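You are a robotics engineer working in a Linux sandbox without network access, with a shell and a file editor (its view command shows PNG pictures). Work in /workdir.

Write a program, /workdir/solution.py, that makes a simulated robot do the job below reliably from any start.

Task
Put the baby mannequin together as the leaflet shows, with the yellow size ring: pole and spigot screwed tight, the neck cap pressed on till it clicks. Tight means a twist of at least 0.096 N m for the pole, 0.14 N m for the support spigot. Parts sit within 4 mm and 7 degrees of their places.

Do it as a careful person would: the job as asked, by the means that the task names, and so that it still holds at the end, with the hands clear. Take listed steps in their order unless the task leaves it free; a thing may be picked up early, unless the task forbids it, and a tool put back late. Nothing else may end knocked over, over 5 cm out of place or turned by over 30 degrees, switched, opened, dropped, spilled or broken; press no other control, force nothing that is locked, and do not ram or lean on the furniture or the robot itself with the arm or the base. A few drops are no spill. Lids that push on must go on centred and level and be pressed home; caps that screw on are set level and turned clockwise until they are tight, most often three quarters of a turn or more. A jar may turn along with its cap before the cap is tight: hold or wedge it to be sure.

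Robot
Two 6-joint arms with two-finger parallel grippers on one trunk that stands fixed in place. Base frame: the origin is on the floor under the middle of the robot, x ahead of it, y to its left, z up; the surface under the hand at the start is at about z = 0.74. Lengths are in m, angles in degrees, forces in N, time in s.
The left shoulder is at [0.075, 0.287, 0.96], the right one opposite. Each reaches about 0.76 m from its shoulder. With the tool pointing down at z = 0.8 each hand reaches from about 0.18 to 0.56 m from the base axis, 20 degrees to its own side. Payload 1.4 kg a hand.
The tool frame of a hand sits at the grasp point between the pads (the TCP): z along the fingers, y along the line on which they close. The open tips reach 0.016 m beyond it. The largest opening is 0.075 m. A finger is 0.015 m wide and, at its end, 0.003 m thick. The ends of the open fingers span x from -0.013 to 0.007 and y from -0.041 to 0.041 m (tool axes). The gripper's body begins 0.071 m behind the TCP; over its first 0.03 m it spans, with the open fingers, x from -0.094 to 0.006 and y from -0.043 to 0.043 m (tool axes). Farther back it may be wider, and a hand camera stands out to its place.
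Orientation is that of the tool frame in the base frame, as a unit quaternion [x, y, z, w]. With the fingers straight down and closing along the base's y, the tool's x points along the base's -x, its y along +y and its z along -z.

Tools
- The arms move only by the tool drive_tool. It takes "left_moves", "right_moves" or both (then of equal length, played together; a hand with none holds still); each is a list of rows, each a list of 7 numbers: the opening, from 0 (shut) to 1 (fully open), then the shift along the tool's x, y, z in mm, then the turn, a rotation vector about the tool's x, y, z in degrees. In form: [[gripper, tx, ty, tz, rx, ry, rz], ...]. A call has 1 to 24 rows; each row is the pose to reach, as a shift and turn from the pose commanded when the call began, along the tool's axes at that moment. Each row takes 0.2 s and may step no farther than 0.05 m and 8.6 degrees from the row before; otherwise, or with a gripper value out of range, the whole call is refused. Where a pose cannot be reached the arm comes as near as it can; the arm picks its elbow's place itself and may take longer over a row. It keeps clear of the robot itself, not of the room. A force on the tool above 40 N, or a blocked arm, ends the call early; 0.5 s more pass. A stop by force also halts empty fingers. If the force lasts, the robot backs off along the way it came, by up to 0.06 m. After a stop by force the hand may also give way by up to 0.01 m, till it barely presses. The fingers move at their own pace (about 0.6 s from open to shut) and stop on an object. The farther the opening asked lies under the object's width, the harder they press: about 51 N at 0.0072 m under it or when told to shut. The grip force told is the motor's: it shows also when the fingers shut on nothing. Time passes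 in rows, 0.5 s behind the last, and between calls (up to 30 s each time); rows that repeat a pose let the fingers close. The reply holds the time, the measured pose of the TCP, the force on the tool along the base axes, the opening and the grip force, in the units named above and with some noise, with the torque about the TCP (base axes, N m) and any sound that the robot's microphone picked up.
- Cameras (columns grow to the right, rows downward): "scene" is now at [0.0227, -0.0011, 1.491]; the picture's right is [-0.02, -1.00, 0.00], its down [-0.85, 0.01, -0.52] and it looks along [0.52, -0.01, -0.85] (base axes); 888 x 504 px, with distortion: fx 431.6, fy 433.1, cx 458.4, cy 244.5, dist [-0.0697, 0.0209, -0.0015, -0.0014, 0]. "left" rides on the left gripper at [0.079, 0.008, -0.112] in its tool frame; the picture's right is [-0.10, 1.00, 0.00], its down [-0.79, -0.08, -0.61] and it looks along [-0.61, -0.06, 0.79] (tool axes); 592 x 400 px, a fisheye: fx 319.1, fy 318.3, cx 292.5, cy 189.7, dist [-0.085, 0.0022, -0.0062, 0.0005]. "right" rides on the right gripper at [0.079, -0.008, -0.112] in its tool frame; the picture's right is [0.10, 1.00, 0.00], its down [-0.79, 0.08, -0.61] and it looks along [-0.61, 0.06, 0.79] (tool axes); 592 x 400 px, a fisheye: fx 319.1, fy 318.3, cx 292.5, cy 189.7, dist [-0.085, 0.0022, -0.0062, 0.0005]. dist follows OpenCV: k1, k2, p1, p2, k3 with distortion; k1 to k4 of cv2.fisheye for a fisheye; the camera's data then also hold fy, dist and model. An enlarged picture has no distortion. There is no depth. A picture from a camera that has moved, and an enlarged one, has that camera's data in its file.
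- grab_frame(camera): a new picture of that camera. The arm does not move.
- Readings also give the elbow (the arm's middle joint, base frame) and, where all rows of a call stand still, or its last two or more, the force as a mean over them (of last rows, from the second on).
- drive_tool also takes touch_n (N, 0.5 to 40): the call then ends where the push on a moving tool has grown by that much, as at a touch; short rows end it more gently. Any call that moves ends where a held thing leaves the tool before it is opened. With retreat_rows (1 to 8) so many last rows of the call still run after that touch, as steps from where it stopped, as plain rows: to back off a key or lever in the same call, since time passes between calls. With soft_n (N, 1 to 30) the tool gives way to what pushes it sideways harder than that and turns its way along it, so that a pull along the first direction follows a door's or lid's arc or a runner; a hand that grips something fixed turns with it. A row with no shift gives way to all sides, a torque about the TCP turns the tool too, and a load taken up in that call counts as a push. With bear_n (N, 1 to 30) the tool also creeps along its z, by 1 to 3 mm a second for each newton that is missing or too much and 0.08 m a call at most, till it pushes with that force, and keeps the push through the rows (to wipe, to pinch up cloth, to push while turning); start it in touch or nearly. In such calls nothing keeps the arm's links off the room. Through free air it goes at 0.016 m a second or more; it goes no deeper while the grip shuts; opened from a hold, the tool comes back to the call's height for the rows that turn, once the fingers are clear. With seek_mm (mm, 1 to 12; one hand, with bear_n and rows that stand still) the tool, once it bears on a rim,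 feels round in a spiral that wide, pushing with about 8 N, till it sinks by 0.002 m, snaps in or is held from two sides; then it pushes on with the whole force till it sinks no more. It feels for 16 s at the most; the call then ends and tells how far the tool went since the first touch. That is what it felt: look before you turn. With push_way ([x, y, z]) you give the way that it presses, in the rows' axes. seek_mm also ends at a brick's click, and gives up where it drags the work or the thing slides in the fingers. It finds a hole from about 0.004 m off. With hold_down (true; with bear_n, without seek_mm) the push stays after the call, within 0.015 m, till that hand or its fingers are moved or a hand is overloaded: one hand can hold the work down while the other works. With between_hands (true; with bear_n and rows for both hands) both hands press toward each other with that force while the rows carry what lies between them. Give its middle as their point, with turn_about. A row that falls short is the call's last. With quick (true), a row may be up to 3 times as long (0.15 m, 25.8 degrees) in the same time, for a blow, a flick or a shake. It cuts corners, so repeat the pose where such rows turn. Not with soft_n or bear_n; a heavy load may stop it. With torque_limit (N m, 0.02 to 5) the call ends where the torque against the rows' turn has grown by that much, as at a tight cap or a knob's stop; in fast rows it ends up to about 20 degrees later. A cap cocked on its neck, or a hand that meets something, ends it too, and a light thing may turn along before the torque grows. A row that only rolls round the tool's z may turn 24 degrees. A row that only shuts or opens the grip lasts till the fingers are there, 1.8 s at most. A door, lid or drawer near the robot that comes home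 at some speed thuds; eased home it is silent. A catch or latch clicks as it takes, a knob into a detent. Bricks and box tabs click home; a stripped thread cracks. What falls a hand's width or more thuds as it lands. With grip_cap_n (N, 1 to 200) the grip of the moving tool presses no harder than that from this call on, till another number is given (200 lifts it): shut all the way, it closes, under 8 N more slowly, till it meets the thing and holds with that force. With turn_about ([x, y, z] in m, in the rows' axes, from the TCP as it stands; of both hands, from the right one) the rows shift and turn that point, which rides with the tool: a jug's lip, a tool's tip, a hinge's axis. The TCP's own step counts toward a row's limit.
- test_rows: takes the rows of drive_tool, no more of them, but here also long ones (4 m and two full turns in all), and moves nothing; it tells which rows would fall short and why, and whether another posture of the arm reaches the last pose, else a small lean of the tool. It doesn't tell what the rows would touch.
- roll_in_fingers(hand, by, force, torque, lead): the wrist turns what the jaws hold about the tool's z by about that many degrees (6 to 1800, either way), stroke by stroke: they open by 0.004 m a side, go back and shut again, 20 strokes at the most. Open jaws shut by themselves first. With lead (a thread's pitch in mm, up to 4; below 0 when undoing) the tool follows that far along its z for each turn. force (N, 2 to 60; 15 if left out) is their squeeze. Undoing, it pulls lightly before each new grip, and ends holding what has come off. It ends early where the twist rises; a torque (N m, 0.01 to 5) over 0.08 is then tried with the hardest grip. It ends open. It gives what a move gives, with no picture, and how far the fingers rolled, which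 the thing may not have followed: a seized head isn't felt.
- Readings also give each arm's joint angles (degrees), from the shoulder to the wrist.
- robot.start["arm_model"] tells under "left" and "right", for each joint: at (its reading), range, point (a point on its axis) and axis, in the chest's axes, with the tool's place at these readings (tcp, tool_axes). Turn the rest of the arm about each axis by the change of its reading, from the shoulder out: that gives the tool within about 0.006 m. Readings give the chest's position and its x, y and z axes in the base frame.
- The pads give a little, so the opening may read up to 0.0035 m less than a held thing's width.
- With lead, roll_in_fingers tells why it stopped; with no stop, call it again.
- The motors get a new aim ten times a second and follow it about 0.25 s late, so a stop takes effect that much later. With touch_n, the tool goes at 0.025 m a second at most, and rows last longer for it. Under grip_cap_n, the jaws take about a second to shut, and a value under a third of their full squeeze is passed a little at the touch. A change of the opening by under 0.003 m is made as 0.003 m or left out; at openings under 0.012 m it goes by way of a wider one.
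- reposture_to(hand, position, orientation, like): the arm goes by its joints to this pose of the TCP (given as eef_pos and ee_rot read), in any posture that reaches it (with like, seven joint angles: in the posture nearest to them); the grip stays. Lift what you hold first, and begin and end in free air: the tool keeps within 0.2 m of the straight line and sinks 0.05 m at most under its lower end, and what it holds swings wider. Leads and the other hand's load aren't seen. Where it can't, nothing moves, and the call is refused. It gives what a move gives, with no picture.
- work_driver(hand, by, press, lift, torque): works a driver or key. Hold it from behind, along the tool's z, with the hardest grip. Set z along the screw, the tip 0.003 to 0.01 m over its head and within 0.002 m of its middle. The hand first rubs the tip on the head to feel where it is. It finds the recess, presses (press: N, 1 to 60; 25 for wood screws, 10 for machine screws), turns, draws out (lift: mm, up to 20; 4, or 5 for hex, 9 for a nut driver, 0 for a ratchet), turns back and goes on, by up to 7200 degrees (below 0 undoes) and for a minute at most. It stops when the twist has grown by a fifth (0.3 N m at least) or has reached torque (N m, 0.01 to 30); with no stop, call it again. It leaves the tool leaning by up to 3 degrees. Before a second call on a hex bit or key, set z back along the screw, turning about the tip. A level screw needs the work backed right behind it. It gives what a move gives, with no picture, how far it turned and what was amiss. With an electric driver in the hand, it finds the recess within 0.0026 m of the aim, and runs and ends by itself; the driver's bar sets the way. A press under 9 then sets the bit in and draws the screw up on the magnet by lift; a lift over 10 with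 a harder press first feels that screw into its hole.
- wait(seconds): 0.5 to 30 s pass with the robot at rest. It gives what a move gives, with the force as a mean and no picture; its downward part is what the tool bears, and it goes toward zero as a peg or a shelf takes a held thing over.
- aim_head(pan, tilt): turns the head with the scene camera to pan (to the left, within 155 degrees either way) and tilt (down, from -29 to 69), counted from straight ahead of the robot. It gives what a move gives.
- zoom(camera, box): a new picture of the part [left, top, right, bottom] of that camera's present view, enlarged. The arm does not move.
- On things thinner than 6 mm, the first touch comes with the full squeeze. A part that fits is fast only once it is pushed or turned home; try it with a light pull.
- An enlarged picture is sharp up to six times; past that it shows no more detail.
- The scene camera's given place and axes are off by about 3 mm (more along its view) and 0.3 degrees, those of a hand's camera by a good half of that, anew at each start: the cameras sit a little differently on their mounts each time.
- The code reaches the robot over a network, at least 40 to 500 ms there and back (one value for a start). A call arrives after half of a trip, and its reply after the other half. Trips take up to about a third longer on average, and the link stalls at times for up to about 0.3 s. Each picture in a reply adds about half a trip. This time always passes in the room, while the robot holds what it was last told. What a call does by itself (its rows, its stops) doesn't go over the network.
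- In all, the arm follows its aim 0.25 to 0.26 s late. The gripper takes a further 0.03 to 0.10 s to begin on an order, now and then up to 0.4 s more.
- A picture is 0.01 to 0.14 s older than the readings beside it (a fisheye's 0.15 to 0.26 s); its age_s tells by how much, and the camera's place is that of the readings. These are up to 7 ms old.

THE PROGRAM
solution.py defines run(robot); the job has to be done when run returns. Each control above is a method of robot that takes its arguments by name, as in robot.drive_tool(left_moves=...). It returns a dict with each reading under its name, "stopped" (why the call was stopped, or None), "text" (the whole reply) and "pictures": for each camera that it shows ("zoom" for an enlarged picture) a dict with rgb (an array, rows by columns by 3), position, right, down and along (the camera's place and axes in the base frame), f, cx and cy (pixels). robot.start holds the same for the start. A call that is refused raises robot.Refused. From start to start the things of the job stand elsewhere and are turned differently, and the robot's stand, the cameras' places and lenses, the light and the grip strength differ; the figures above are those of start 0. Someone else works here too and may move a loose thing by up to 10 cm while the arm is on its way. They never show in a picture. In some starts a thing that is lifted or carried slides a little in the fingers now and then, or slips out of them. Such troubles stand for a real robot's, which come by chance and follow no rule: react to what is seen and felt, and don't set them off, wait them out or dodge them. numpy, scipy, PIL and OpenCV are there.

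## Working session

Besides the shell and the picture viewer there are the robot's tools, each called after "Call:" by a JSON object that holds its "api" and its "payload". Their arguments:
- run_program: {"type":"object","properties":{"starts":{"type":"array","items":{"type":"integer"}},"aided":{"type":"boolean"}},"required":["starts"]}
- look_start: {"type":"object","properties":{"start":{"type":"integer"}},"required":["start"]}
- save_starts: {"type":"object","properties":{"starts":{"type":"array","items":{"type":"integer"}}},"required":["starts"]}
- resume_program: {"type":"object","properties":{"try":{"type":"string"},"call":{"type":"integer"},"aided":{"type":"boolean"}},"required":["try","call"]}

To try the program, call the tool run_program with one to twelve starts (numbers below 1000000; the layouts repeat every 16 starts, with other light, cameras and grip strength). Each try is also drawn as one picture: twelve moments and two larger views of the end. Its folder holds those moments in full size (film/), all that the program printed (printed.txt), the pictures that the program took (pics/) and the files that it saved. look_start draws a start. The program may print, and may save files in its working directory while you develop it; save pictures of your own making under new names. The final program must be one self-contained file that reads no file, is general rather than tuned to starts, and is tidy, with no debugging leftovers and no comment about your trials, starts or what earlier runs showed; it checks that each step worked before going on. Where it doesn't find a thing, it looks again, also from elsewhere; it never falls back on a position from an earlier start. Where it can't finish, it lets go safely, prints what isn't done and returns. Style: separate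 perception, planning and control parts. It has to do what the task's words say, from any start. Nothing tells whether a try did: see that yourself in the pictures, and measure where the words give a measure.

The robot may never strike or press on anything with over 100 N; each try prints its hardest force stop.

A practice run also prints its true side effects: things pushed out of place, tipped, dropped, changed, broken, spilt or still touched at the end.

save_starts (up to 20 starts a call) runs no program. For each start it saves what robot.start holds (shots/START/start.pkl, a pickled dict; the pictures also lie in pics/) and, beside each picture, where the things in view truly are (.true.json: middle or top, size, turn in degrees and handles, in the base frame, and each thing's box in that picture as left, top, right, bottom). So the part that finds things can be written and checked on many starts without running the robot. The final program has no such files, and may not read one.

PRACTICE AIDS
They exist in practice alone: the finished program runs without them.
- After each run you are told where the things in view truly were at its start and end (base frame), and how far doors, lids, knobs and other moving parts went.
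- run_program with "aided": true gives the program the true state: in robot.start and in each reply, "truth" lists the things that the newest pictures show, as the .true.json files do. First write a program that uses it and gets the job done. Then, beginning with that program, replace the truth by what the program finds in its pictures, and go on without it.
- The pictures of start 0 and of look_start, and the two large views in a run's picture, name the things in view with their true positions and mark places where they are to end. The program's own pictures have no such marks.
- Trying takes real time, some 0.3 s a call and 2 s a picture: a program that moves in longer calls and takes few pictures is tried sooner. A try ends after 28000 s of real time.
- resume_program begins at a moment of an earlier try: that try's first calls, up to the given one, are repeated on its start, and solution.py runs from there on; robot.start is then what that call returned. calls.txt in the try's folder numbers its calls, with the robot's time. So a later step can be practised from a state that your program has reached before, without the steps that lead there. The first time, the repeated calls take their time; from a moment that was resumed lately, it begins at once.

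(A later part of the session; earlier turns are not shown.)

```bash
cd /workdir; cat src/20_fit.py src/40_kin.py
```

```text
# ======================================================================================
# Perception: fitting shapes to the edges in pictures
# ======================================================================================

# Usual colour of each material as (warmth = log R/B, log brightness), the table's being zero.
TONES = np.array([(0, 0), (0.7, 0.25), (1.5, -0.1), (2.0, 0.3), (-0.6, -0.5), (1.15, 0.2),
                  (0.4, -0.8), (0.3, 0.0), (0.4, -0.3)])


class Frame:
    """A pose, given in a parent frame, that fits may correct."""

    def __init__(self, T, parent=None):
        self.T, self.parent = np.array(T, float), parent

    def chain(self):
        return [self] + (self.parent.chain() if self.parent else [])

    def world(self):
        return self.parent.world() @ self.T if self.parent else self.T.copy()

    def join(self, parent):
        """Stays where it is, but moves with this parent from now on."""
        self.T, self.parent = inv(parent.world()) @ self.world() if parent else self.world(), parent


class Body(Frame):
    def __init__(self, name, shape, T, parent=None):
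        super().__init__(T, parent)
        self.name, self.shape = name, shape
        self.spread = np.diag(np.repeat([2 * MM, 2 * DEG], 3) ** 2)

    def middle(self):
        return apply(self.world(), self.shape.centre)


class View(Frame):
    """One picture with its lens; the frame is the camera's (x right, y down, z ahead)."""

    def __init__(self, picture, T=None, parent=None):
        super().__init__(self.told(picture) if T is None else T, parent)
        self.f = np.array([picture["f"], picture.get("fy", picture["f"])])
        self.c = np.array([picture["cx"], picture["cy"]])
        self.model, self.dist = picture.get("model"), picture.get("dist")
        self.size = np.array(picture["rgb"].shape[1::-1])
        logs = np.log(picture["rgb"].astype(np.float32) + 10)
        r, g, b = cv2.split(cv2.GaussianBlur(logs, (0, 0), 0.6))
        self.tones = cv2.merge([r - b, (r + g + b) / 3, g - (r + b) / 2])
        self.screens = []

    @staticmethod
    def told(picture):
        axes = np.c_[picture["right"], picture["down"], picture["along"]]
        return pose(Rotation.from_matrix(axes).as_matrix(), picture["position"])

    def eye(self):
        return self.world()[:3, 3]

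    def _distort(self, x, y, z):
        k = self.dist
        if self.model == "fisheye":
            r = np.maximum(np.hypot(x, y), 1e-9)
            t = np.minimum(np.arctan2(r, z), 1.35)
            s = t * (1 + t * t * (k[0] + t * t * (k[1] + t * t * (k[2] + t * t * k[3])))) / r
            return np.stack([x * s, y * s], -1)
        z = np.maximum(z, 1e-4)
        a, b = x / z, y / z
        if self.model == "radial":
            r2 = np.minimum(a * a + b * b, 4)
            g = 1 + k[0] * r2 + k[1] * r2 * r2
            a, b = (a * g + 2 * k[2] * a * b + k[3] * (r2 + 2 * a * a),
                    b * g + k[2] * (r2 + 2 * b * b) + 2 * k[3] * a * b)
        return np.stack([a, b], -1)

    def project(self, points):
        local = apply(inv(self.world()), points)
        return self._distort(*np.moveaxis(local, -1, 0)) * self.f + self.c

    def rays(self, pixels):
        goal = (np.asarray(pixels, float) - self.c) / self.f

        def direction(p):
            if self.model != "fisheye":
                return unit(np.concatenate([p, np.ones_like(p[..., :1])], -1))
            t = norm(p)[..., None]
            return np.concatenate([unit(p) * np.sin(t), np.cos(t)], -1)

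        guess = goal.copy()
        for _ in range(8 if self.model else 0):
            guess += goal - self._distort(*np.moveaxis(direction(guess), -1, 0))
        return direction(guess) @ self.world()[:3, :3].T

    def on_level(self, pixels, z):
        rays, eye = self.rays(pixels), self.eye()
        return eye + rays * ((z - eye[2]) / np.minimum(rays[..., 2], -1e-3))[..., None]

    def shows(self, pixels, margin=0):
        inside = ((pixels >= margin) & (pixels <= self.size - 1 - margin)).all(-1)
        return inside & (norm(pixels - self.c) < 290) if self.model == "fisheye" else inside

    def sample(self, pixels):
        return cv2.remap(self.tones, pixels.astype(np.float32), None, cv2.INTER_LINEAR,
                         borderMode=cv2.BORDER_REPLICATE)


def first_hit(eye, rays, bodies):
    """Depth, material and the body's number (-1: none) for rays from one eye."""
    depth = np.full(len(rays), np.inf)
    material = np.where(rays[:, 2] < -0.1, TABLE, OTHER)
    owner = np.full(len(rays), -1)
    for number, body in enumerate(bodies):
        back = inv(body.world())
        t, face = body.shape.cast(apply(back, eye), rays @ back[:3, :3].T)
        nearer = t < depth
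        depth[nearer], owner[nearer] = t[nearer], number
        material[nearer] = body.shape.material[face[nearer]]
    return depth, material, owner


class Edges:
    """A body's outline in one view, and how much each spot across it looks like that edge."""

    def __init__(self, view, body, scenery, reach, count):
        self.view, self.body = view, body
        T, eye = body.world(), view.eye()
        self.scale = view.f[0] / max(norm(body.middle() - eye), 0.05)
        step = max(4 / self.scale, 9 * body.shape.radius / count)
        local, run, crease = body.shape.outline(apply(inv(T), eye), step)
        points = apply(T, local)
        pixels = view.project(points)
        along = unit(view.project(points + run @ T[:3, :3].T * 1e-4) - pixels)
        across = along[:, ::-1] * [1, -1]
        keep = view.shows(pixels, 3)
        local, points, pixels, along, across, crease = (
            a[keep] for a in (local, points, pixels, along, across, crease))
        self.count = 0
        if not len(local):
            return
        rays = view.rays(np.r_[pixels - 1.5 * across, pixels + 1.5 * across])
        bodies = [body] + [b for b in scenery + view.screens if b is not body]
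        depth, material, owner = (a.reshape(2, -1) for a in first_hit(eye, rays, bodies))
        own_depth = norm(points - eye)
        slack = 0.6 * MM + 4 / self.scale
        keep = (depth.max(0) > own_depth - slack) & (owner == 0).any(0)
        keep &= ~((owner > 0) & (depth < own_depth - slack - 2 * MM)).any(0)
        self.local, self.pixels, self.across = local[keep], pixels[keep], across[keep]
        self.material, self.crease = material[:, keep], crease[keep]
        self.count = len(self.local)
        if self.count:
            self._measure(along[keep], float(np.clip(reach * self.scale, 3, 90)))

    def _measure(self, along, reach):
        self.pitch = max(0.5, reach / 24)
        n, w = int(np.ceil(reach / self.pitch)), 3
        marks = np.arange(-n - w, n + w + 1) * self.pitch
        line = self.pixels[:, None] + self.across[:, None] * marks[:, None]
        spread = max(1.0, self.pitch)
        profile = sum(self.view.sample(line + along[:, None] * k * spread) for k in (-2, -1, 0, 1, 2))
        length = 2 * n + 1
        jump = sum(weight * (profile[:, w + k:w + k + length] - profile[:, w - k:w - k + length])
                   for k, weight in ((1, 0.45), (2, 0.35), (3, 0.2))) / 5
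        before, after = self.material
        expected = TONES[after] - TONES[before]
        vague = np.isin(self.material, (STEEL, OTHER)).any(0)
        warm = np.where(vague, np.abs(expected[:, 0]) > 0.8, np.abs(expected[:, 0]) > 0.25)
        light = ~vague & (np.abs(expected[:, 1]) > 0.6)
        size = np.hypot(jump[..., 0], jump[..., 1])
        agreement = (jump[..., :2] * unit(np.sign(expected) * np.c_[warm, 0.7 * light])[:, None]).sum(2)
        strength = np.where((warm | light)[:, None], np.minimum(size, 2 * agreement), size).clip(0)
        full = np.where(warm | light, 0.22, 0.1)[:, None]
        left, mid, right = strength[:, :-2], strength[:, 1:-1], strength[:, 2:]
        peak = (mid >= left) & (mid > right) & self.view.shows(line[:, w + 1:-w - 1], 2)
        between = 0.5 * (left - right) / np.minimum(left - 2 * mid + right, -1e-6)
        score = np.where(peak, mid ** 3 / (mid ** 3 + full ** 3) * (1 + 0.5 * np.minimum(mid, 1)), 0)
        best = np.argsort(-score, axis=1)[:, :5]
        self.score = np.take_along_axis(score, best, 1)
        self.offset = np.take_along_axis(marks[w + 1:-w - 1] + between.clip(-1, 1) * self.pitch, best, 1)
        self.trust = np.where((self.material == STEEL).any(0) & ~warm, 0.5, 1.0)

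    def pull(self, sigma):
        """World points, their gradients, and how far and how surely the edges pull them."""
        points = apply(self.body.world(), self.local)
        pixels = self.view.project(points + np.r_[np.zeros((1, 3)), np.eye(3) * 1e-5][:, None])
        place = ((pixels - self.pixels) * self.across).sum(2)
        gap = self.offset - place[0][:, None]
        likely = self.score * np.exp(-0.5 * (gap / sigma) ** 2)
        total = likely.sum(1) + 1e-12
        self.found = total / (total + 0.15)
        self.gap = (likely * gap).sum(1) / total
        return points, (place[1:] - place[0]).T / 1e-5, self.gap, self.found * self.trust


class Prior:
    """Lets a fit move a frame: spreads along and about its own axes, or a full covariance."""

    def __init__(self, frame, spread, T=None):
        spread = np.asarray(spread, float)
        self.frame, self.T = frame, frame.T.copy() if T is None else T
        self.information = np.diag(spread ** -2.0) if spread.ndim == 1 else np.linalg.inv(spread)

    def miss(self):
        return twist(inv(self.T) @ self.frame.T)


class Fit:
    """Moves the frames that have priors till the bodies' outlines lie on the views' edges."""

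    def __init__(self, views, bodies, priors, scenery=(), reach=8 * MM, count=150, finest=0.8):
        self.priors = priors
        scenery = list(bodies) + [b for b in scenery if b not in bodies]
        while True:
            self.edges = [Edges(v, b, scenery, reach, count) for v in views for b in bodies]
            self.edges = [e for e in self.edges if e.count]
            for share in (0.5, 0.5, 0.35, 0.35, 0.25, 0.25, 0.18):
                self._step(share * reach, finest)
            if reach * 0.18 * max([e.scale for e in self.edges] + [0]) < finest:
                break
            reach *= 0.36

    def _step(self, width, finest):
        n = 6 * len(self.priors)
        H, g = np.zeros((n, n)), np.zeros(n)
        for e in self.edges:
            sigma = max(width * e.scale, finest)
            points, gradient, gap, weight = e.pull(sigma)
            J = np.zeros((len(points), n))
            for i, prior in enumerate(self.priors):
                sign = (prior.frame in e.body.chain()) - (prior.frame in e.view.chain())
                if sign:
                    W = prior.frame.world()
                    local = gradient @ W[:3, :3]
                    J[:, 6 * i:6 * i + 6] = sign * np.c_[local, np.cross(apply(inv(W), points), local)]
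            weight = weight / (sigma ** 2 + (0.25 * MM * e.scale) ** 2)
            H += (J.T * weight) @ J
            g += J.T @ (weight * gap)
        self.evidence = H.copy()
        for i, prior in enumerate(self.priors):
            span = slice(6 * i, 6 * i + 6)
            H[span, span] += prior.information
            g[span] -= prior.information @ prior.miss()
        self.covariance = np.linalg.inv(H)
        for prior, move in zip(self.priors, (self.covariance @ g).reshape(-1, 6)):
            prior.frame.T = prior.frame.T @ untwist(move)

    def spread_of(self, frame):
        i = 6 * [prior.frame for prior in self.priors].index(frame)
        return self.covariance[i:i + 6, i:i + 6]

    def support(self, body=None, view=None):
        """The share of the visible outline that was found, and how many points that is."""
        chosen = [e for e in self.edges if body in (None, e.body) and view in (None, e.view)]
        found = sum((e.found * e.trust).sum() for e in chosen)
        return found / max(sum(e.trust.sum() for e in chosen), 1), found


# ======================================================================================
# Planning: the arm's linkage
# ======================================================================================

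def rotations(axis, angles):
    """Rotation matrices about one axis, for an array of angles."""
    K = np.cross(np.eye(3), axis)
    angles = np.asarray(angles)[..., None, None]
    return np.eye(3) + np.sin(angles) * K + (1 - np.cos(angles)) * (K @ K)


def poses(R, p):
    T = np.zeros(np.broadcast_shapes(R.shape[:-2], np.shape(p)[:-1]) + (4, 4))
    T[..., :3, :3], T[..., :3, 3], T[..., 3, 3] = R, p, 1
    return T


def leaning(azimuth, tilt):
    """The tool's axes when it points down, tipped by tilt toward azimuth, its camera behind."""
    return rotations(UP, azimuth) @ rotations(EY, -np.asarray(tilt)) @ np.diag([-1.0, 1, -1])


class Linkage:
    """The six joints of one arm, about its shoulder. Works on single postures and on arrays."""
    POINTS = np.array([(0, 0, 0), (20, 0, 0), (20, 0, 264), (-40, 0, 509), (-40, 0, 583), (-40, 0, 583)]) * MM
    TCP = np.array([44, 0, 166.3]) * MM

    def __init__(self, side, ranges):
        self.side = side
        self.low, self.high = np.radians(np.delete(np.array(ranges), 2, 0)).T
        self.axes = np.array([-side * UP, EY, EY, EY, -side * EX, EY])
        self.rest = np.array([[1.0, 0, 0], [0, 0, -side], [0, side, 0]])
        self.tool = pose(self.rest, self.POINTS[5] + self.rest @ self.TCP)

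    def frames(self, q):
        """How each of the six links has moved from its place at all angles zero."""
        q, T, links = np.asarray(q), np.eye(4), []
        for i, (point, axis) in enumerate(zip(self.POINTS, self.axes)):
            R = rotations(axis, q[..., i])
            T = T @ poses(R, point - R @ point)
            links.append(T)
        return links

    def forward(self, q):
        return self.frames(q)[5] @ self.tool

    def jacobian(self, q):
        links = self.frames(q)
        tcp = (links[5] @ self.tool)[:3, 3]
        axes = np.array([T[:3, :3] @ axis for T, axis in zip(links, self.axes)])
        points = np.array([apply(T, point) for T, point in zip(links, self.POINTS)])
        return np.r_[np.cross(axes, tcp - points).T, axes.T]

    def inverse(self, T):
        """The posture with the elbow up; not a number where the pose is out of reach."""
        R = T[..., :3, :3]
        wrist = T[..., :3, 3] - R @ self.TCP
        azimuth = np.arctan2(wrist[..., 1], wrist[..., 0])
        M = rotations(UP, -azimuth) @ R @ self.rest.T
        s = -self.side
        pitch = np.arctan2(M[..., 0, 1] * s, M[..., 2, 1] * s) % (2 * np.pi)
        roll = np.arctan2(M[..., 1, 0] * s, -M[..., 1, 2] * s)
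        (_, shoulder, elbow, knuckle, centre, _) = self.POINTS
        upper, fore, last = norm(elbow - shoulder), norm(knuckle - elbow), norm(centre - knuckle)
        x = np.hypot(wrist[..., 0], wrist[..., 1]) - shoulder[0] - last * np.sin(pitch)
        z = wrist[..., 2] - last * np.cos(pitch)
        c = (x * x + z * z - upper ** 2 - fore ** 2) / (2 * upper * fore)
        bend = np.arccos(np.where(np.abs(c) <= 1, c, np.nan))
        lift = np.arctan2(x, z) - np.arctan2(fore * np.sin(bend), upper + fore * c)
        bend = bend + angle(knuckle - elbow, UP)
        return np.stack([s * azimuth, lift, bend, pitch - lift - bend,
                         np.arccos(np.clip(M[..., 1, 1], -1, 1)), roll], -1)

    def margin(self, q):
        """How far a posture is from the joints' ends and from the stretched arm."""
        ends = np.minimum(q - self.low, self.high - q).min(-1)
        return np.nan_to_num(np.minimum(ends, (q[..., 2] - 24 * DEG) / 2), nan=-1.0)

    def weight(self, q):
        """Roughly the torque that gravity puts on each joint."""
        links = self.frames(q)
        masses = [(1, (20, 0, 130), 1.4), (2, (-20, 0, 390), 1.0), (3, (-40, 0, 565), 0.8),
                  (5, (-40, -81 * self.side, 583), 0.6)]
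        torques = np.zeros(6)
        for link, centre, mass in masses:
            centre = apply(links[link], np.array(centre) * MM)
            for j in range(link + 1):
                lever = centre - apply(links[j], self.POINTS[j])
                torques[j] += np.cross(lever, -9.81 * mass * UP) @ links[j][:3, :3] @ self.axes[j]
        return torques
```

```bash
cd /workdir; cat src/45_hand.py src/47_cell.py src/50_room.py
```

```text
# ======================================================================================
# Perception: where a hand truly is
# ======================================================================================

def balls(*rows):
    return np.array(rows, float).reshape(-1, 4) * MM


def chain_of_balls(a, b, radius, count):
    return balls(*[(*p, radius) for p in np.linspace(a, b, count)])


# Balls (x, y, z, radius) that cover the links, the gripper's body and one finger.
LINK_BALLS = {1: chain_of_balls((20, 0, 100), (20, 0, 264), 48, 4),
              2: chain_of_balls((-40, 0, 290), (-40, 0, 509), 42, 7),
              3: balls((-40, 0, 545, 38), (-40, 0, 583, 38), (-70, 0, 583, 38), (-100, 0, 583, 38))}
PALM_BALLS = np.r_[balls(*[(x, y, -88, 19) for x in (-77, -44, -11) for y in (-27, 0, 27)]),
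                   balls((-44, 0, -115, 36), (-44, 0, -145, 36), (79, 0, -112, 24)),
                   chain_of_balls((0, 0, -130), (55, 0, -125), 14, 4)]
FINGER_BALLS = np.concatenate([chain_of_balls((low + r, r, z), (6.5 - r, r, z), r, count)
                               for z, low, r, count in ((14, -5, 1.8, 3), (9, -9.5, 2, 4), (3, -14, 2.3, 4),
                                                        (-4, -19, 2.7, 4), (-12, -25, 3.4, 4),
                                                        (-22, -32, 4.5, 4), (-33, -40, 6, 4),
                                                        (-46, -56, 8.5, 4), (-62, -94, 12, 5))])
FINGERS = {side: finger(side) for side in (1, -1)}
PALM = Shape(box(BLACK, (-94, 12), (-62, 62), (-100, -55)),
             rod(BLACK, [(38, -200), (38, -100)], sides=12, at=shift(EX * -44 * MM)))
CAMERA = Shape(box(BLACK, (62, 96), (-24, 24), (-130, -94)), box(BLACK, (-10, 62), (-14, 14), (-142, -114)))
LINKS = {1: Shape(rod(OTHER, [(50, 0), (50, 310)], sides=10, at=shift(EX * 20 * MM))),
         2: Shape(rod(OTHER, [(46, 250), (46, 550)], sides=10, at=shift(EX * -40 * MM))),
         3: Shape(box(OTHER, (-130, 0), (-40, 40), (509, 622)))}
OPEN = 0.075


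class Hand:
    """An arm's readings, and a running estimate of how the true arm differs from them.

    The differences are: an offset of each joint, a shift and turn of the shoulder, the joints'
    give under weight, their backlash, a shift of the tool, and a rest that fades with travel.
    """
    OFFSET, SHOULDER, GIVE, LASH, TOOL, REST = (slice(6 * i, 6 * i + 6) for i in range(6))
    USUAL = np.r_[0, 0.008, -0.005, 0.045, 0, 0, 0.011, 0, -0.003, 0, -0.018, 0,
                  0, 0.001, 0.001, 0.011, 0.011, 0, -0.0023, -0.0015, 0, -0.0013, -0.002, -0.0015,
                  np.zeros(12)]
    SPREAD = np.r_[0.015, 0.018, 0.02, 0.035, 0.035, 0.04, 0.008, 0.005, 0.005, 0.005, 0.008, 0.004,
                   1e-6, 0.001, 0.002, 0.008, 0.008, 1e-6, [0.001] * 6,
                   [0.0007] * 3, [0.003] * 3, [0.001] * 3, [0.003] * 3]

    def __init__(self, name, start):
        self.name, self.side = name, 1 if name == "left" else -1
        self.linkage = Linkage(self.side, start["arm_model"][name]["range"])
        self.shoulder = shift(np.round(start["chest position"], 3) + (0.06, 0.3 * self.side, 0))
        self.errors, self.covariance = self.USUAL.copy(), np.diag(self.SPREAD ** 2)
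        self.q, self.lash, self.load = None, np.zeros(6), None
        self.tool = Frame(np.eye(4))
        self.fingers = [Body("finger", FINGERS[side], np.eye(4), self.tool) for side in (1, -1)]
        self.palm = Body("palm", PALM, np.eye(4), self.tool)
        self.camera = Body("camera", CAMERA, np.eye(4), self.tool)
        self.links = {i: Body("link", shape, np.eye(4)) for i, shape in LINKS.items()}
        self.read(start)
        self.mount = inv(self.told(self.q)) @ View.told(start["pictures"][name])

    def told(self, q):
        """The tool's pose as the motors give it."""
        return self.shoulder @ self.linkage.forward(q)

    def read(self, reply):
        """Takes in a reply, merging its joint angles and its tool pose."""
        q = np.radians(np.delete(reply[self.name + "_joint angles"], 2))
        T, J = self.told(q), self.linkage.jacobian(q)
        R = Rotation.from_quat(reply[self.name + "_ee_rot"]).as_matrix()
        miss = np.r_[reply[self.name + "_eef_pos"] - T[:3, 3], rotvec(R @ T[:3, :3].T)]
        weights = np.repeat([0.12 * MM, 0.06 * DEG], 3) ** -2.0
        q += np.linalg.solve((J.T * weights) @ J + np.eye(6) / (0.06 * DEG) ** 2, J.T @ (weights * miss))
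        if self.q is not None:
            step = q - self.q
            self.lash = np.clip(self.lash + step / (0.15 * DEG), -1, 1)
            fade = np.ones(len(self.errors))
            fade[self.REST] = np.exp(-max(np.abs(step).max() - 0.1 * DEG, 0) / 0.5)
            self.errors *= fade
            self.covariance = self.covariance * np.outer(fade, fade) + np.diag((1 - fade ** 2) * self.SPREAD ** 2)
        self.q, self.width = q, reply[self.name + "_width"]
        self.squeeze = reply[self.name + "_finger_force"]
        self.force = np.array(reply.get(self.name + "_mean force", reply[self.name + "_force"]))
        self._place()

    def _place(self):
        self.tool.T = self.true(self.q)
        for body, side in zip(self.fingers, (1, -1)):
            body.T = shift(EY * side * self.width / 2)
        frames = self.linkage.frames(self.q + self.bias(self.q))
        for i, body in self.links.items():
            body.T = self.base() @ frames[i]

    def bodies(self):
        return [*self.fingers, self.palm, self.camera, *self.links.values()]

    def base(self):
        return self.shoulder @ untwist(self.errors[self.SHOULDER])

    def bias(self, q):
        """The true joint angles less the read ones."""
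        e = self.errors
        return e[self.OFFSET] + e[self.GIVE] * self.torque(q) + e[self.LASH] * self.lash

    def torque(self, q):
        return self.linkage.weight(q) + self.load_torque(q)

    def load_torque(self, q):
        """What the weight of the thing held puts on the joints."""
        if self.load is None:
            return np.zeros(6)
        lever = self.linkage.forward(q)[:3, :3] @ apply(self.load.T, self.load.shape.centre)
        weight = -9.81 * MASSES[self.load.name] * UP
        return self.linkage.jacobian(q).T @ np.r_[weight, np.cross(lever, weight)]

    def jacobian(self, point):
        """How a point of the tool shifts, and how the tool turns, with each joint."""
        J = np.kron(np.eye(2), self.base()[:3, :3]) @ self.linkage.jacobian(self.q + self.bias(self.q))
        J[:3] += np.cross(J[3:].T, self.tool.T[:3, :3] @ np.asarray(point, float)).T
        return J

    def true(self, q):
        e = self.errors
        return self.base() @ self.linkage.forward(q + self.bias(q)) @ untwist(e[self.TOOL] + e[self.REST])

    def rough(self, T):
        """The true joint angles for true tool poses."""
        return self.linkage.inverse(inv(self.base()) @ T)

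    def solve(self, T):
        """The readings at which the tool truly has this pose."""
        e = self.errors
        actual = self.rough(T @ inv(untwist(e[self.TOOL] + e[self.REST])))
        if self.margin(actual) < -0.5 * DEG:
            raise Trouble("a pose is out of reach")
        return actual - self.bias(actual - self.bias(actual))

    def margin(self, actual):
        return self.linkage.margin(actual - self.errors[self.OFFSET])

    def _sensitivity(self):
        """How the tool's pose, along its own axes, depends on the differences."""
        actual, base = self.q + self.bias(self.q), np.eye(6)
        T = self.linkage.forward(actual)
        J = self.linkage.jacobian(actual)
        base[:3, 3:] = np.cross(np.eye(3), T[:3, 3]).T
        into_tool = np.kron(np.eye(2), T[:3, :3].T)
        return np.c_[into_tool @ np.c_[J, base, J * self.torque(self.q), J * self.lash], np.eye(6), np.eye(6)]

    def prior(self):
        G = self._sensitivity()
        return Prior(self.tool, G @ self.covariance @ G.T + np.diag(np.repeat([0.2 * MM, 0.04 * DEG], 3) ** 2))

    def learn(self, prior, spread):
        """Takes in the pose, and its covariance, that a fit has given the tool."""
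        gain = self.covariance @ self._sensitivity().T @ prior.information
        self.errors = self.errors + gain @ prior.miss()
        self.covariance = self.covariance - gain @ (np.linalg.inv(prior.information) - spread) @ gain.T
        self._place()

    def doubt(self):
        """How far off the estimate of the grasp point may be."""
        G = self._sensitivity()[:3]
        return np.sqrt(np.trace(G @ self.covariance @ G.T))

    def tool_balls(self, opening):
        side = FINGER_BALLS + (0, opening / 2, 0, 0)
        return np.r_[PALM_BALLS, side, side * (1, -1, 1, 1)]

    def balls(self, actual, on_tool):
        """The centres of the balls that cover the arm at true joint angles, and their radii."""
        frames = self.linkage.frames(actual)
        sets = [(frames[i], b) for i, b in LINK_BALLS.items()] + [(frames[5] @ self.linkage.tool, on_tool)]
        centres = [b[:, :3] @ np.swapaxes(T[..., :3, :3], -1, -2) + T[..., None, :3, 3] for T, b in sets]
        return apply(self.base(), np.concatenate(centres, -2)), np.concatenate([b[:, 3] for _, b in sets])

# ======================================================================================
# Perception: keeping track of the hands and the things
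# ======================================================================================

class Cell:
    """The robot, its cameras, and what is known about the things before it."""

    def __init__(self, robot):
        self.robot = robot
        self.hands = [Hand(name, robot.start) for name in HANDS]
        self.things = []
        self.head = None
        self.lenses = {name: View(picture) for name, picture in robot.start["pictures"].items()}

    def call(self, control, **arguments):
        reply = getattr(self.robot, control)(**arguments)
        for hand in self.hands:
            hand.read(reply)
        return reply

    def named(self, name):
        return [body for body in self.things if body.name == name]

    def other(self, hand):
        return self.hands[1 - self.hands.index(hand)]

    def view(self, hand=None, point=None, span=None):
        """A picture by a hand's camera or the head's; enlarged if a point and its span are given."""
        camera = hand.name if hand else "scene"
        lens = self.lenses[camera]
        lens.T, lens.parent = (hand.mount, hand.tool) if hand else (np.eye(4), self.head)
        if point is None:
            picture = self.robot.grab_frame(camera=camera)["pictures"][camera]
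        else:
            half = np.clip(span / 2 * lens.f[0] / norm(point - lens.eye()), 42, 150)
            half = half * (np.ones(2) if hand else lens.size / lens.size[1])
            middle = np.clip(lens.project(point), half, lens.size - half)
            frame = np.r_[middle - half, middle + half].astype(int).tolist()
            picture = self.robot.zoom(camera=camera, box=frame)["pictures"]["zoom"]
        view = View(picture, lens.T, lens.parent)
        view.screens = [body for h in self.hands for body in h.bodies()
                        if not (h is hand and (body is h.camera or body.name == "link"))]
        return view

    def observe(self, views, loose=(), hands=(), reach=5 * MM, marks=None, count=150):
        """Fits the loose things and the hands to the views; the marks stay where they are."""
        marks = [b for b in (self.things if marks is None else marks) if b not in loose]
        by_hand = [hand.prior() for hand in hands]
        priors = by_hand + [Prior(body, body.spread) for body in loose]
        fit = Fit(views, list(loose) + marks, priors, self.things, reach, count)
        for hand, prior in zip(hands, by_hand):
            hand.learn(prior, fit.spread_of(hand.tool))
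        for body in loose:
            body.spread = fit.spread_of(body) + np.diag(np.repeat([0.3 * MM, 0.3 * DEG], 3) ** 2)
        return fit

    def locate(self, hand):
        """Finds where a hand truly is from its camera's view of the things."""
        view = self.view(hand)
        marks = [b for b in self.things if b is not hand.load]
        reach = float(np.clip(2.5 * hand.doubt(), 4 * MM, 40 * MM))
        prior = hand.prior()
        fit = Fit([view], marks, [prior], self.things, reach, 60)
        fit = Fit([view], marks, [prior], self.things, 3 * MM, 100)
        share, amount = fit.support()
        if share < 0.55 or amount < 60:
            hand.tool.T = prior.T
            return False
        hand.learn(prior, fit.spread_of(hand.tool))
        return True

    def find_mount(self, hand):
        """Finds how the camera sits on the hand from its view of the fingers."""
        view = self.view(hand)
        view.screens = [hand.palm]
        fit = Fit([view], hand.fingers, [Prior(view, np.repeat([1.7 * MM, 0.17 * DEG], 3))], (), 6 * MM, 200)
        if fit.support()[0] > 0.55:
            hand.mount = view.T
        return fit.support()[0] > 0.55

# ======================================================================================
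# Planning: clearance and paths
# ======================================================================================

_CLOUDS = {}


def cloud(shape, spacing=2.5 * MM):
    if (shape, spacing) not in _CLOUDS:
        _CLOUDS[shape, spacing] = shape.surface(int(shape.areas.sum() / spacing ** 2))[0]
    return _CLOUDS[shape, spacing]


def cover_balls(shape, T):
    """Balls that cover a shape's surface, in the frame where it has the pose T."""
    spacing = np.sqrt(shape.areas.sum() / 160)
    points = apply(T, cloud(shape, spacing))
    return np.c_[points, np.full(len(points), 0.3 * spacing)]


class Room:
    """What one arm has to keep clear of: the table, the things, the other arm and the stand."""
    FAR = 0.04
    BACK_X = 0.82
    STAND = np.array([0.16, 0.92])

    def __init__(self, hand, bodies, other=None):
        self.hand, self.other = hand, other
        points = [apply(b.world(), cloud(b.shape)) for b in bodies] + [np.zeros((1, 3))]
        self.tree = cKDTree(np.concatenate(points), balanced_tree=False)

    def gaps(self, actual, on_tool):
        """For each posture, the least gap to the table, and that to anything else."""
        centres, radii = self.hand.balls(actual, on_tool)
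        x, y, z = np.moveaxis(centres, -1, 0)
        gaps = np.full(x.shape, self.FAR)
        for chosen in (radii < 0.015, radii >= 0.015):
            reach = self.FAR + radii[chosen].max()
            gaps[..., chosen] = self.tree.query(centres[..., chosen, :], distance_upper_bound=reach)[0]
        gaps = np.minimum(gaps, np.minimum(self.BACK_X - x, np.maximum(x - self.STAND[0], z - self.STAND[1])))
        gaps = (np.minimum(gaps, np.hypot(x, y) - 0.12) - radii).min(-1)
        if self.other is not None:
            big = radii > 0.008
            distance = norm(centres[..., big, None, :] - self.other[:, :3]) - radii[big, None] - self.other[:, 3]
            gaps = np.minimum(gaps, distance.min((-1, -2)))
        return (z - radii).min(-1) - TABLE_Z, np.minimum(gaps, self.FAR)

    def gap(self, actual, on_tool):
        return np.minimum(*self.gaps(actual, on_tool))

    def route(self, start, goal, on_tool, upright=None, wanted=0.02):
        """True postures from start to goal that keep the wanted gap; upright is a tool axis."""
        hand, random = self.hand, np.random.default_rng(0)
        A, B = hand.base() @ hand.linkage.forward(np.array([start, goal]))
        ends = self.gap(np.array([start, goal]), on_tool) - 1.5 * MM

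        def passable(a, b, wanted):
            way = np.linspace(a, b, int(self._length(a, b) / 0.012) + 2)
            need = np.minimum(wanted, np.minimum(ends[0] + 0.15 * self._length(way, start),
                                                 ends[1] + 0.15 * self._length(way, goal)))
            if upright is not None:
                rise = (hand.linkage.forward(way)[:, 2, :3] @ upright)
                if rise.min() < min(rise[0], rise[-1], np.cos(12 * DEG)) - 0.01:
                    return False
            return all((self.gap(way[k::3], on_tool) >= need[k::3]).all() for k in range(min(3, len(way))))

        if passable(start, goal, wanted):
            return [goal]
        nodes = np.array([start, goal])
        for count, share in ((400, 1.0), (1200, 0.7), (2500, 0.45)):
            nodes = np.r_[nodes, self._stations(A, B, count, upright is None, random, on_tool, share * wanted)]
            lengths = self._length(nodes[:, None], nodes) + 0.04
            checked = set()
            for _ in range(250):
                before = dijkstra(lengths, indices=0, return_predecessors=True)[1]
                if before[1] < 0:
                    break
                path = [1]
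                while path[-1]:
                    path.append(before[path[-1]])
                for a, b in zip(path, path[1:]):
                    if (a, b) not in checked and not passable(nodes[a], nodes[b], share * wanted):
                        lengths[a, b] = lengths[b, a] = np.inf
                        break
                    checked.add((a, b))
                else:
                    return list(nodes[path[-2::-1]])
        raise Trouble("found no free way for the arm")

    @staticmethod
    def _length(a, b):
        return norm((a - b) * (0.5, 0.5, 0.45, 0.25, 0.2, 0.15))

    def _stations(self, A, B, count, may_tip, random, on_tool, wanted):
        """Free postures scattered about the way between two poses."""
        t = random.uniform(-0.3, 1.3, count).clip(0, 1)
        near = random.choice([0.25, 0.6, 1.0], count)[:, None]
        R = A[:3, :3] @ Rotation.from_rotvec(t[:, None] * rotvec(A[:3, :3].T @ B[:3, :3])).as_matrix()
        turns = random.normal(0, 0.4, (count, 3)) * near * (may_tip, may_tip, 1)
        p = A[:3, 3] + t[:, None] * (B - A)[:3, 3]
        p += near * random.uniform((-0.2, -0.15, -0.08), (0.08, 0.15, 0.3), (count, 3))
        actual = self.hand.rough(poses(Rotation.from_rotvec(turns).as_matrix() @ R, p))
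        actual = actual[self.hand.margin(actual) > 3 * DEG][:count // 4]
        return actual[self.gap(actual, on_tool) > wanted] if len(actual) else actual
```

```bash
cd /workdir; cat src/52_grasps.py src/53_joints.py src/55_plans.py
```

```text
# ======================================================================================
# Planning: how the parts can lie and be held
# ======================================================================================

def spins(count):
    return poses(rotations(UP, np.arange(count) * 2 * np.pi / count), np.zeros(3))


class Grasps:
    """Tool poses in a part's frame, each with its width and cost, and the part's symmetry."""

    def __init__(self, symmetry, rows):
        self.T, self.width, self.cost = (np.array(column) for column in zip(*rows))
        self.opening = np.minimum(self.width + 0.022, OPEN)
        self.spins = spins(symmetry)


def grasp(azimuth, tilt, point, beyond, width, cost, sideways=False, at=np.eye(4)):
    """The fingers lean so about a point of the part, and end so far below it or beside it (mm)."""
    R = leaning(azimuth * DEG, tilt * DEG)
    way = (np.sign(tilt) * heading(azimuth * DEG) if sideways else -UP) @ R
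    depth = ((FINGER[-3:, 1:3] * way[0] + FINGER[-3:, :1] * way[2]).max() + way[0] - beyond) / way[2]
    T = at @ pose(R, np.array(point) * MM) @ shift((MM, 0, -np.clip(depth, 3, 14) * MM))
    return T, width * MM, cost


def round_grasps(width, height, beyond, tilts):
    return [grasp(0, tilt, (0, 0, height), beyond, width, (tilt / 60) ** 2) for tilt in tilts]


def rod_grasps(width, height):
    slants = (45, 52, 60, 70, 90, 110, 120, 135)
    return round_grasps(width, height + 2, 12, (0, 15, 30)) + [
        grasp(0, tilt, (0, 0, height), width / 2 - 2, width, ((size - 45) / 60) ** 2, True)
        for size in slants for tilt in (size, -size)]


def tenon_grasps(z):
    return [grasp(azimuth, tilt, (0, 0, z + 13), 9.5, width, (tilt / 70) ** 2)
            for azimuth, width in ((0, 28), (90, 50)) for tilt in range(-60, 61, 5)]


def limb_grasps():
    rows = []
    for z in (-8, -40):
        x, a, b = (np.interp(z, LIMB[:, 3], column) for column in LIMB[:, :3].T)
        at = pose(rot(EY * -15 * DEG), (x * MM, 0, z * MM))
        rows += [grasp(roll, tilt, (0, 0, 0), 8, 2 * np.hypot(a * np.sin(roll * DEG), b * np.cos(roll * DEG)),
                       ((size - 90) / 70) ** 2, True, at)
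                 for roll in range(0, 360, 15) for size in range(45, 136, 15) for tilt in (size, -size)]
    return rows


GRASPS = {
    "foot": Grasps(24, round_grasps(23.6, 19, 7, range(-30, 46, 15))),
    "cover": Grasps(24, round_grasps(54, 7, 5.5, (-45, -30, -15, 0, 15, 30, 38, 45))),
    "yellow": Grasps(24, round_grasps(34, 11, 7.5, (-45, -30, -15, 0, 15, 30, 38, 45))),
    "pole": Grasps(24, rod_grasps(18, 36)),
    "spigot": Grasps(24, rod_grasps(20, 36)),
    "hip": Grasps(2, tenon_grasps(110.3)),
    "waist": Grasps(2, tenon_grasps(70.3)),
    "chest": Grasps(24, round_grasps(29.8, 127, 9, range(-60, 66, 5))),
    "arm": Grasps(1, limb_grasps()),
    "neck": Grasps(24, round_grasps(54, 22, 11, range(-60, 66, 5))),
    "cap": Grasps(24, round_grasps(24, 21, 8.5, range(-60, 66, 5))),
}


def resting(shape, down):
    """The pose in which a shape lies on the table with this side down, its middle over the origin."""
    R = rot(swing(down, -UP)) if down[2] < 0.999 else rot(EX * np.pi)
    middle = R @ shape.centre
    return pose(R, (-middle[0], -middle[1], TABLE_Z - (shape.corners @ R[2]).min()))


def lying(shape, roll):
    """The same for a long shape that lies on its side, rolled so far."""
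    downs = [heading(roll) * np.cos(a) + UP * np.sin(a) for a in np.arange(-35, 36) * DEG]
    weight = np.average(shape.middles, 0, shape.areas)
    return resting(shape, min(downs, key=lambda down: ((shape.corners - weight) @ down).max()))


RESTS = {name: [resting(SHAPES[name], -UP)] for name in SHAPES}
RESTS.update({name: [lying(SHAPES[name], 0)] for name in ("pole", "spigot")})
RESTS["arm"] = [lying(SHAPES["arm"], roll * DEG) for roll in range(0, 360, 30)]

# ======================================================================================
# Planning: how the parts go together
# ======================================================================================

class Joint:
    """A part goes straight down onto its host: heights in mm, in the host's frame.

    mouth is where the two first meet, lip the height of that spot on the part, seat the height
    of the part's origin when it is home, and bite how deep it must be to count as entered.
    """

    def __init__(self, host, mouth, seat, bite, within, lip=0.0, ways=0, force=4.0, aside=0.0, hook=(0, 0)):
        self.host, self.ways, self.force = host, ways, force
        self.tilt, self.offset = hook[0] * DEG, hook[1] * MM
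        self.bite, self.within = bite * MM, within * MM
        self.lip = np.array([0, 0, lip]) * MM
        self.seat = shift(np.array([aside, 0, seat]) * MM)
        self.travel = (mouth - seat - lip) * MM

    def seats(self):
        """Every pose, in the host's frame, in which the part is home."""
        return poses(rotations(UP, np.arange(0, 360, 180 if self.ways else 15) * DEG), np.zeros(3)) @ self.seat


JOINTS = {
    "cover": Joint("foot", 22, 10, 4, 0.5, hook=(9, 1.8)),
    "pole": Joint("foot", 33, 27, 3, 0.4, force=2.5, hook=(9, 0.8)),
    "yellow": Joint("pole", 55, 0, 4, 0.5, force=1.5, hook=(10, 1.8)),
    "spigot": Joint("pole", 66, 60, 3, 0.4, force=2.5, hook=(9, 0.8)),
    "hip": Joint("spigot", 54, -42, 7, 0.8, lip=62),
    "waist": Joint("hip", 134.3, 110.3, 7, 0.8, ways=2),
    "chest": Joint("waist", 94.3, 70.3, 7, 0.8, ways=2),
    "arm": Joint("chest", 85, 54, 3, 0.3, ways=2, aside=76.3, force=2),
    "neck": Joint("chest", 137, 115.3, 6.5, 0.7),
    "cap": Joint("neck", 43, 34, 2.5, 0.4),
}

# ======================================================================================
# Planning: which hand takes a part, how, and by which stops on the table
# ======================================================================================

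BACK_OFF = 0.045


class Site:
    """A place of a part, and what it costs each hand to hold the part there by each grasp."""

    def __init__(self, rooms, grasps, T, rise):
        self.rooms, self.grasps, self.T, self.rise = rooms, grasps, T, rise
        self.tools = T @ grasps.spins @ grasps.T[:, None]
        self.costs = np.full((2, *self.tools.shape[:2]), np.inf)
        self.checked = np.zeros(self.costs.shape[:2], bool)
        up = self.tools[..., 2, :]
        fingers = up[..., :3] @ FINGER_BALLS[:, :3].T - FINGER_BALLS[:, 3] - up[..., 1:2] * FINGER_BALLS[:, 1]
        fingers -= np.abs(up[..., 1:2]) * (grasps.opening[:, None, None] / 2 + FINGER_BALLS[:, 1])
        palm = up[..., :3] @ PALM_BALLS[:, :3].T - PALM_BALLS[:, 3]
        clear = np.minimum(fingers.min(-1), palm.min(-1) - 3 * MM) + up[..., 3] > TABLE_Z + 0.5 * MM
        for costs, room in zip(self.costs, rooms):
            margin = room.hand.margin(room.hand.rough(self.stations(self.tools[clear]))).min(-1)
            costs[clear] = np.where(margin > 2 * DEG, 4 * np.exp(-margin / (6 * DEG)), np.inf)

    def stations(self, tools):
        """The poses that a hand passes here: at the grasp, backed off, and raised."""
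        backed = [tools @ shift(UP * -back) for back in (0, BACK_OFF / 3, BACK_OFF)]
        return np.stack(backed + [shift(UP * self.rise) @ tools], -3)

    def check(self, h, g):
        """Adds the cost of coming near other things."""
        usable, room = np.isfinite(self.costs[h, g]), self.rooms[h]
        actual = room.hand.rough(self.stations(self.tools[g, usable]))
        gaps = room.gaps(actual, room.hand.tool_balls(self.grasps.opening[g]))[1].min(-1)
        self.costs[h, g, usable] += np.where(gaps > 1.5 * MM, 4 * np.exp(-gaps.clip(0) / (4 * MM)), np.inf)
        self.checked[h, g] = True

    def spin(self, h, g):
        return self.grasps.spins[self.costs[h, g].argmin()]


class Move:
    """One hand takes a part by a grasp and brings it to a site."""

    def __init__(self, source, site, h, g):
        grasps = site.grasps
        self.hand, self.site = site.rooms[h].hand, site
        self.width, self.opening = grasps.width[g], grasps.opening[g]
        self.grasp = source.spin(h, g) @ grasps.T[g]
        self.goal = site.T @ site.spin(h, g) @ inv(source.spin(h, g))


class Planner:
    STOP_COST = 3.5

    def __init__(self, cell):
        self.cell = cell

    def room(self, hand, without=(), extra=(), alone=False):
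        """The obstacles for a hand; alone leaves out the other arm."""
        other = self.cell.other(hand)
        bodies = [b for b in self.cell.things if hand.tool not in b.chain() and b not in without]
        centres, radii = other.balls(other.q + other.bias(other.q), other.tool_balls(other.width))
        return Room(hand, bodies + list(extra), None if alone else np.c_[centres, radii])

    def rooms(self, without=(), extra=()):
        return [self.room(hand, without, extra, True) for hand in self.cell.hands]

    def free_spots(self, body, count=6):
        """Places on the table, near both hands, with room round them for this part."""
        grid = np.mgrid[0.37:0.6:0.01, -0.4:0.4:0.01].reshape(2, -1).T
        points = np.concatenate([apply(b.world(), cloud(b.shape, 6 * MM)) for b in self.cell.things if b is not body])
        spare = np.minimum(cKDTree(points[:, :2]).query(grid)[0], grid[:, 0] - 0.33) - body.shape.radius
        worth = np.where(spare > 0.008, np.minimum(spare, 0.06) - 0.15 * norm(grid - (0.4, 0)), -np.inf)
        spots = []
        while len(spots) < count and np.isfinite(worth.max()):
            spots.append(grid[worth.argmax()])
            worth[norm(grid - spots[-1]) < 0.09] = -np.inf
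        return spots

    def stops(self, body, rooms):
        """Sites on the table where the part can be put down to be taken anew."""
        grasps, upright = GRASPS[body.name], RESTS[body.name][0][2, 2] > 0.9
        turns = spins(1 if upright and len(grasps.spins) > 2 else 8)
        return [Site(rooms, grasps, shift((*spot, 2 * MM)) @ yaw @ rest, 0.04)
                for spot in self.free_spots(body, 3 if len(RESTS[body.name]) > 1 else 6)
                for yaw in turns for rest in RESTS[body.name]]

    def plan(self, body, goals, rise):
        """The cost of the cheapest way to bring a part to one of the goal poses, and its moves."""
        rooms, grasps = self.rooms([body]), GRASPS[body.name]
        source = Site(self.rooms(), grasps, body.world(), 0.04)
        ends = [Site(rooms, grasps, T, rise) for T in goals]
        cost, moves = self.chain(source, [], ends)
        if cost > self.STOP_COST + 1.5:
            cost, moves = self.chain(source, self.stops(body, rooms), ends)
        return cost, moves

    def chain(self, source, stops, ends):
        """Searches from the ends backward; clearance is checked only where the best chain passes."""
        sites = [source, *stops, *ends]
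        table = np.array([site.costs.min(-1) + site.grasps.cost / 2 for site in sites]).reshape(len(sites), -1)
        while True:
            onward = [np.r_[np.full(1 + len(stops), np.inf), np.zeros(len(ends))]]
            for _ in range(2 if stops else 0):
                through = (table + (table + onward[-1][:, None]).min(0)).min(1) + self.STOP_COST
                onward.append(np.r_[np.inf, through[1:1 + len(stops)], np.zeros(len(ends))])
            cost = (table[0] + (table + onward[-1][:, None]).min(0)).min()
            if not np.isfinite(cost):
                return cost, []
            legs, here = [], 0
            while here <= len(stops):
                totals = table[here] + table + onward.pop()[:, None]
                there, way = np.unravel_index(totals.argmin(), totals.shape)
                legs.append((here, there, *divmod(way, len(source.grasps.T))))
                here = there
            doubts = {(s, h, g) for *pair, h, g in legs for s in pair if not sites[s].checked[h, g]}
            if not doubts:
                return cost, [Move(sites[a], sites[b], h, g) for a, b, h, g in legs]
            for s, h, g in doubts:
                sites[s].check(h, g)
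                table[s] = (sites[s].costs.min(-1) + source.grasps.cost / 2).ravel()

    def strokes(self, point):
        """The hand and the first and last azimuth of the widest turn about an upright axis."""
        best = (0, None, 0, 0)
        for hand in self.cell.hands:
            radial = point - hand.base()[:3, 3]
            azimuths = np.arctan2(radial[1], radial[0]) + np.arange(-120, 121, 5) * DEG
            tools = poses(leaning(azimuths, 0 * azimuths), point)
            margin = np.minimum(*(hand.margin(hand.rough(shift(UP * up) @ tools)) for up in (0, 0.04)))
            edges = np.flatnonzero(np.diff(np.r_[0, margin > 5 * DEG, 0])).reshape(-1, 2)
            for a, b in edges:
                worth = (b - a) + np.median(margin[a:b]) / DEG / 4
                best = max(best, (worth, hand, azimuths[b - 1], azimuths[a]), key=lambda b: b[0])
        return best[1:]
```

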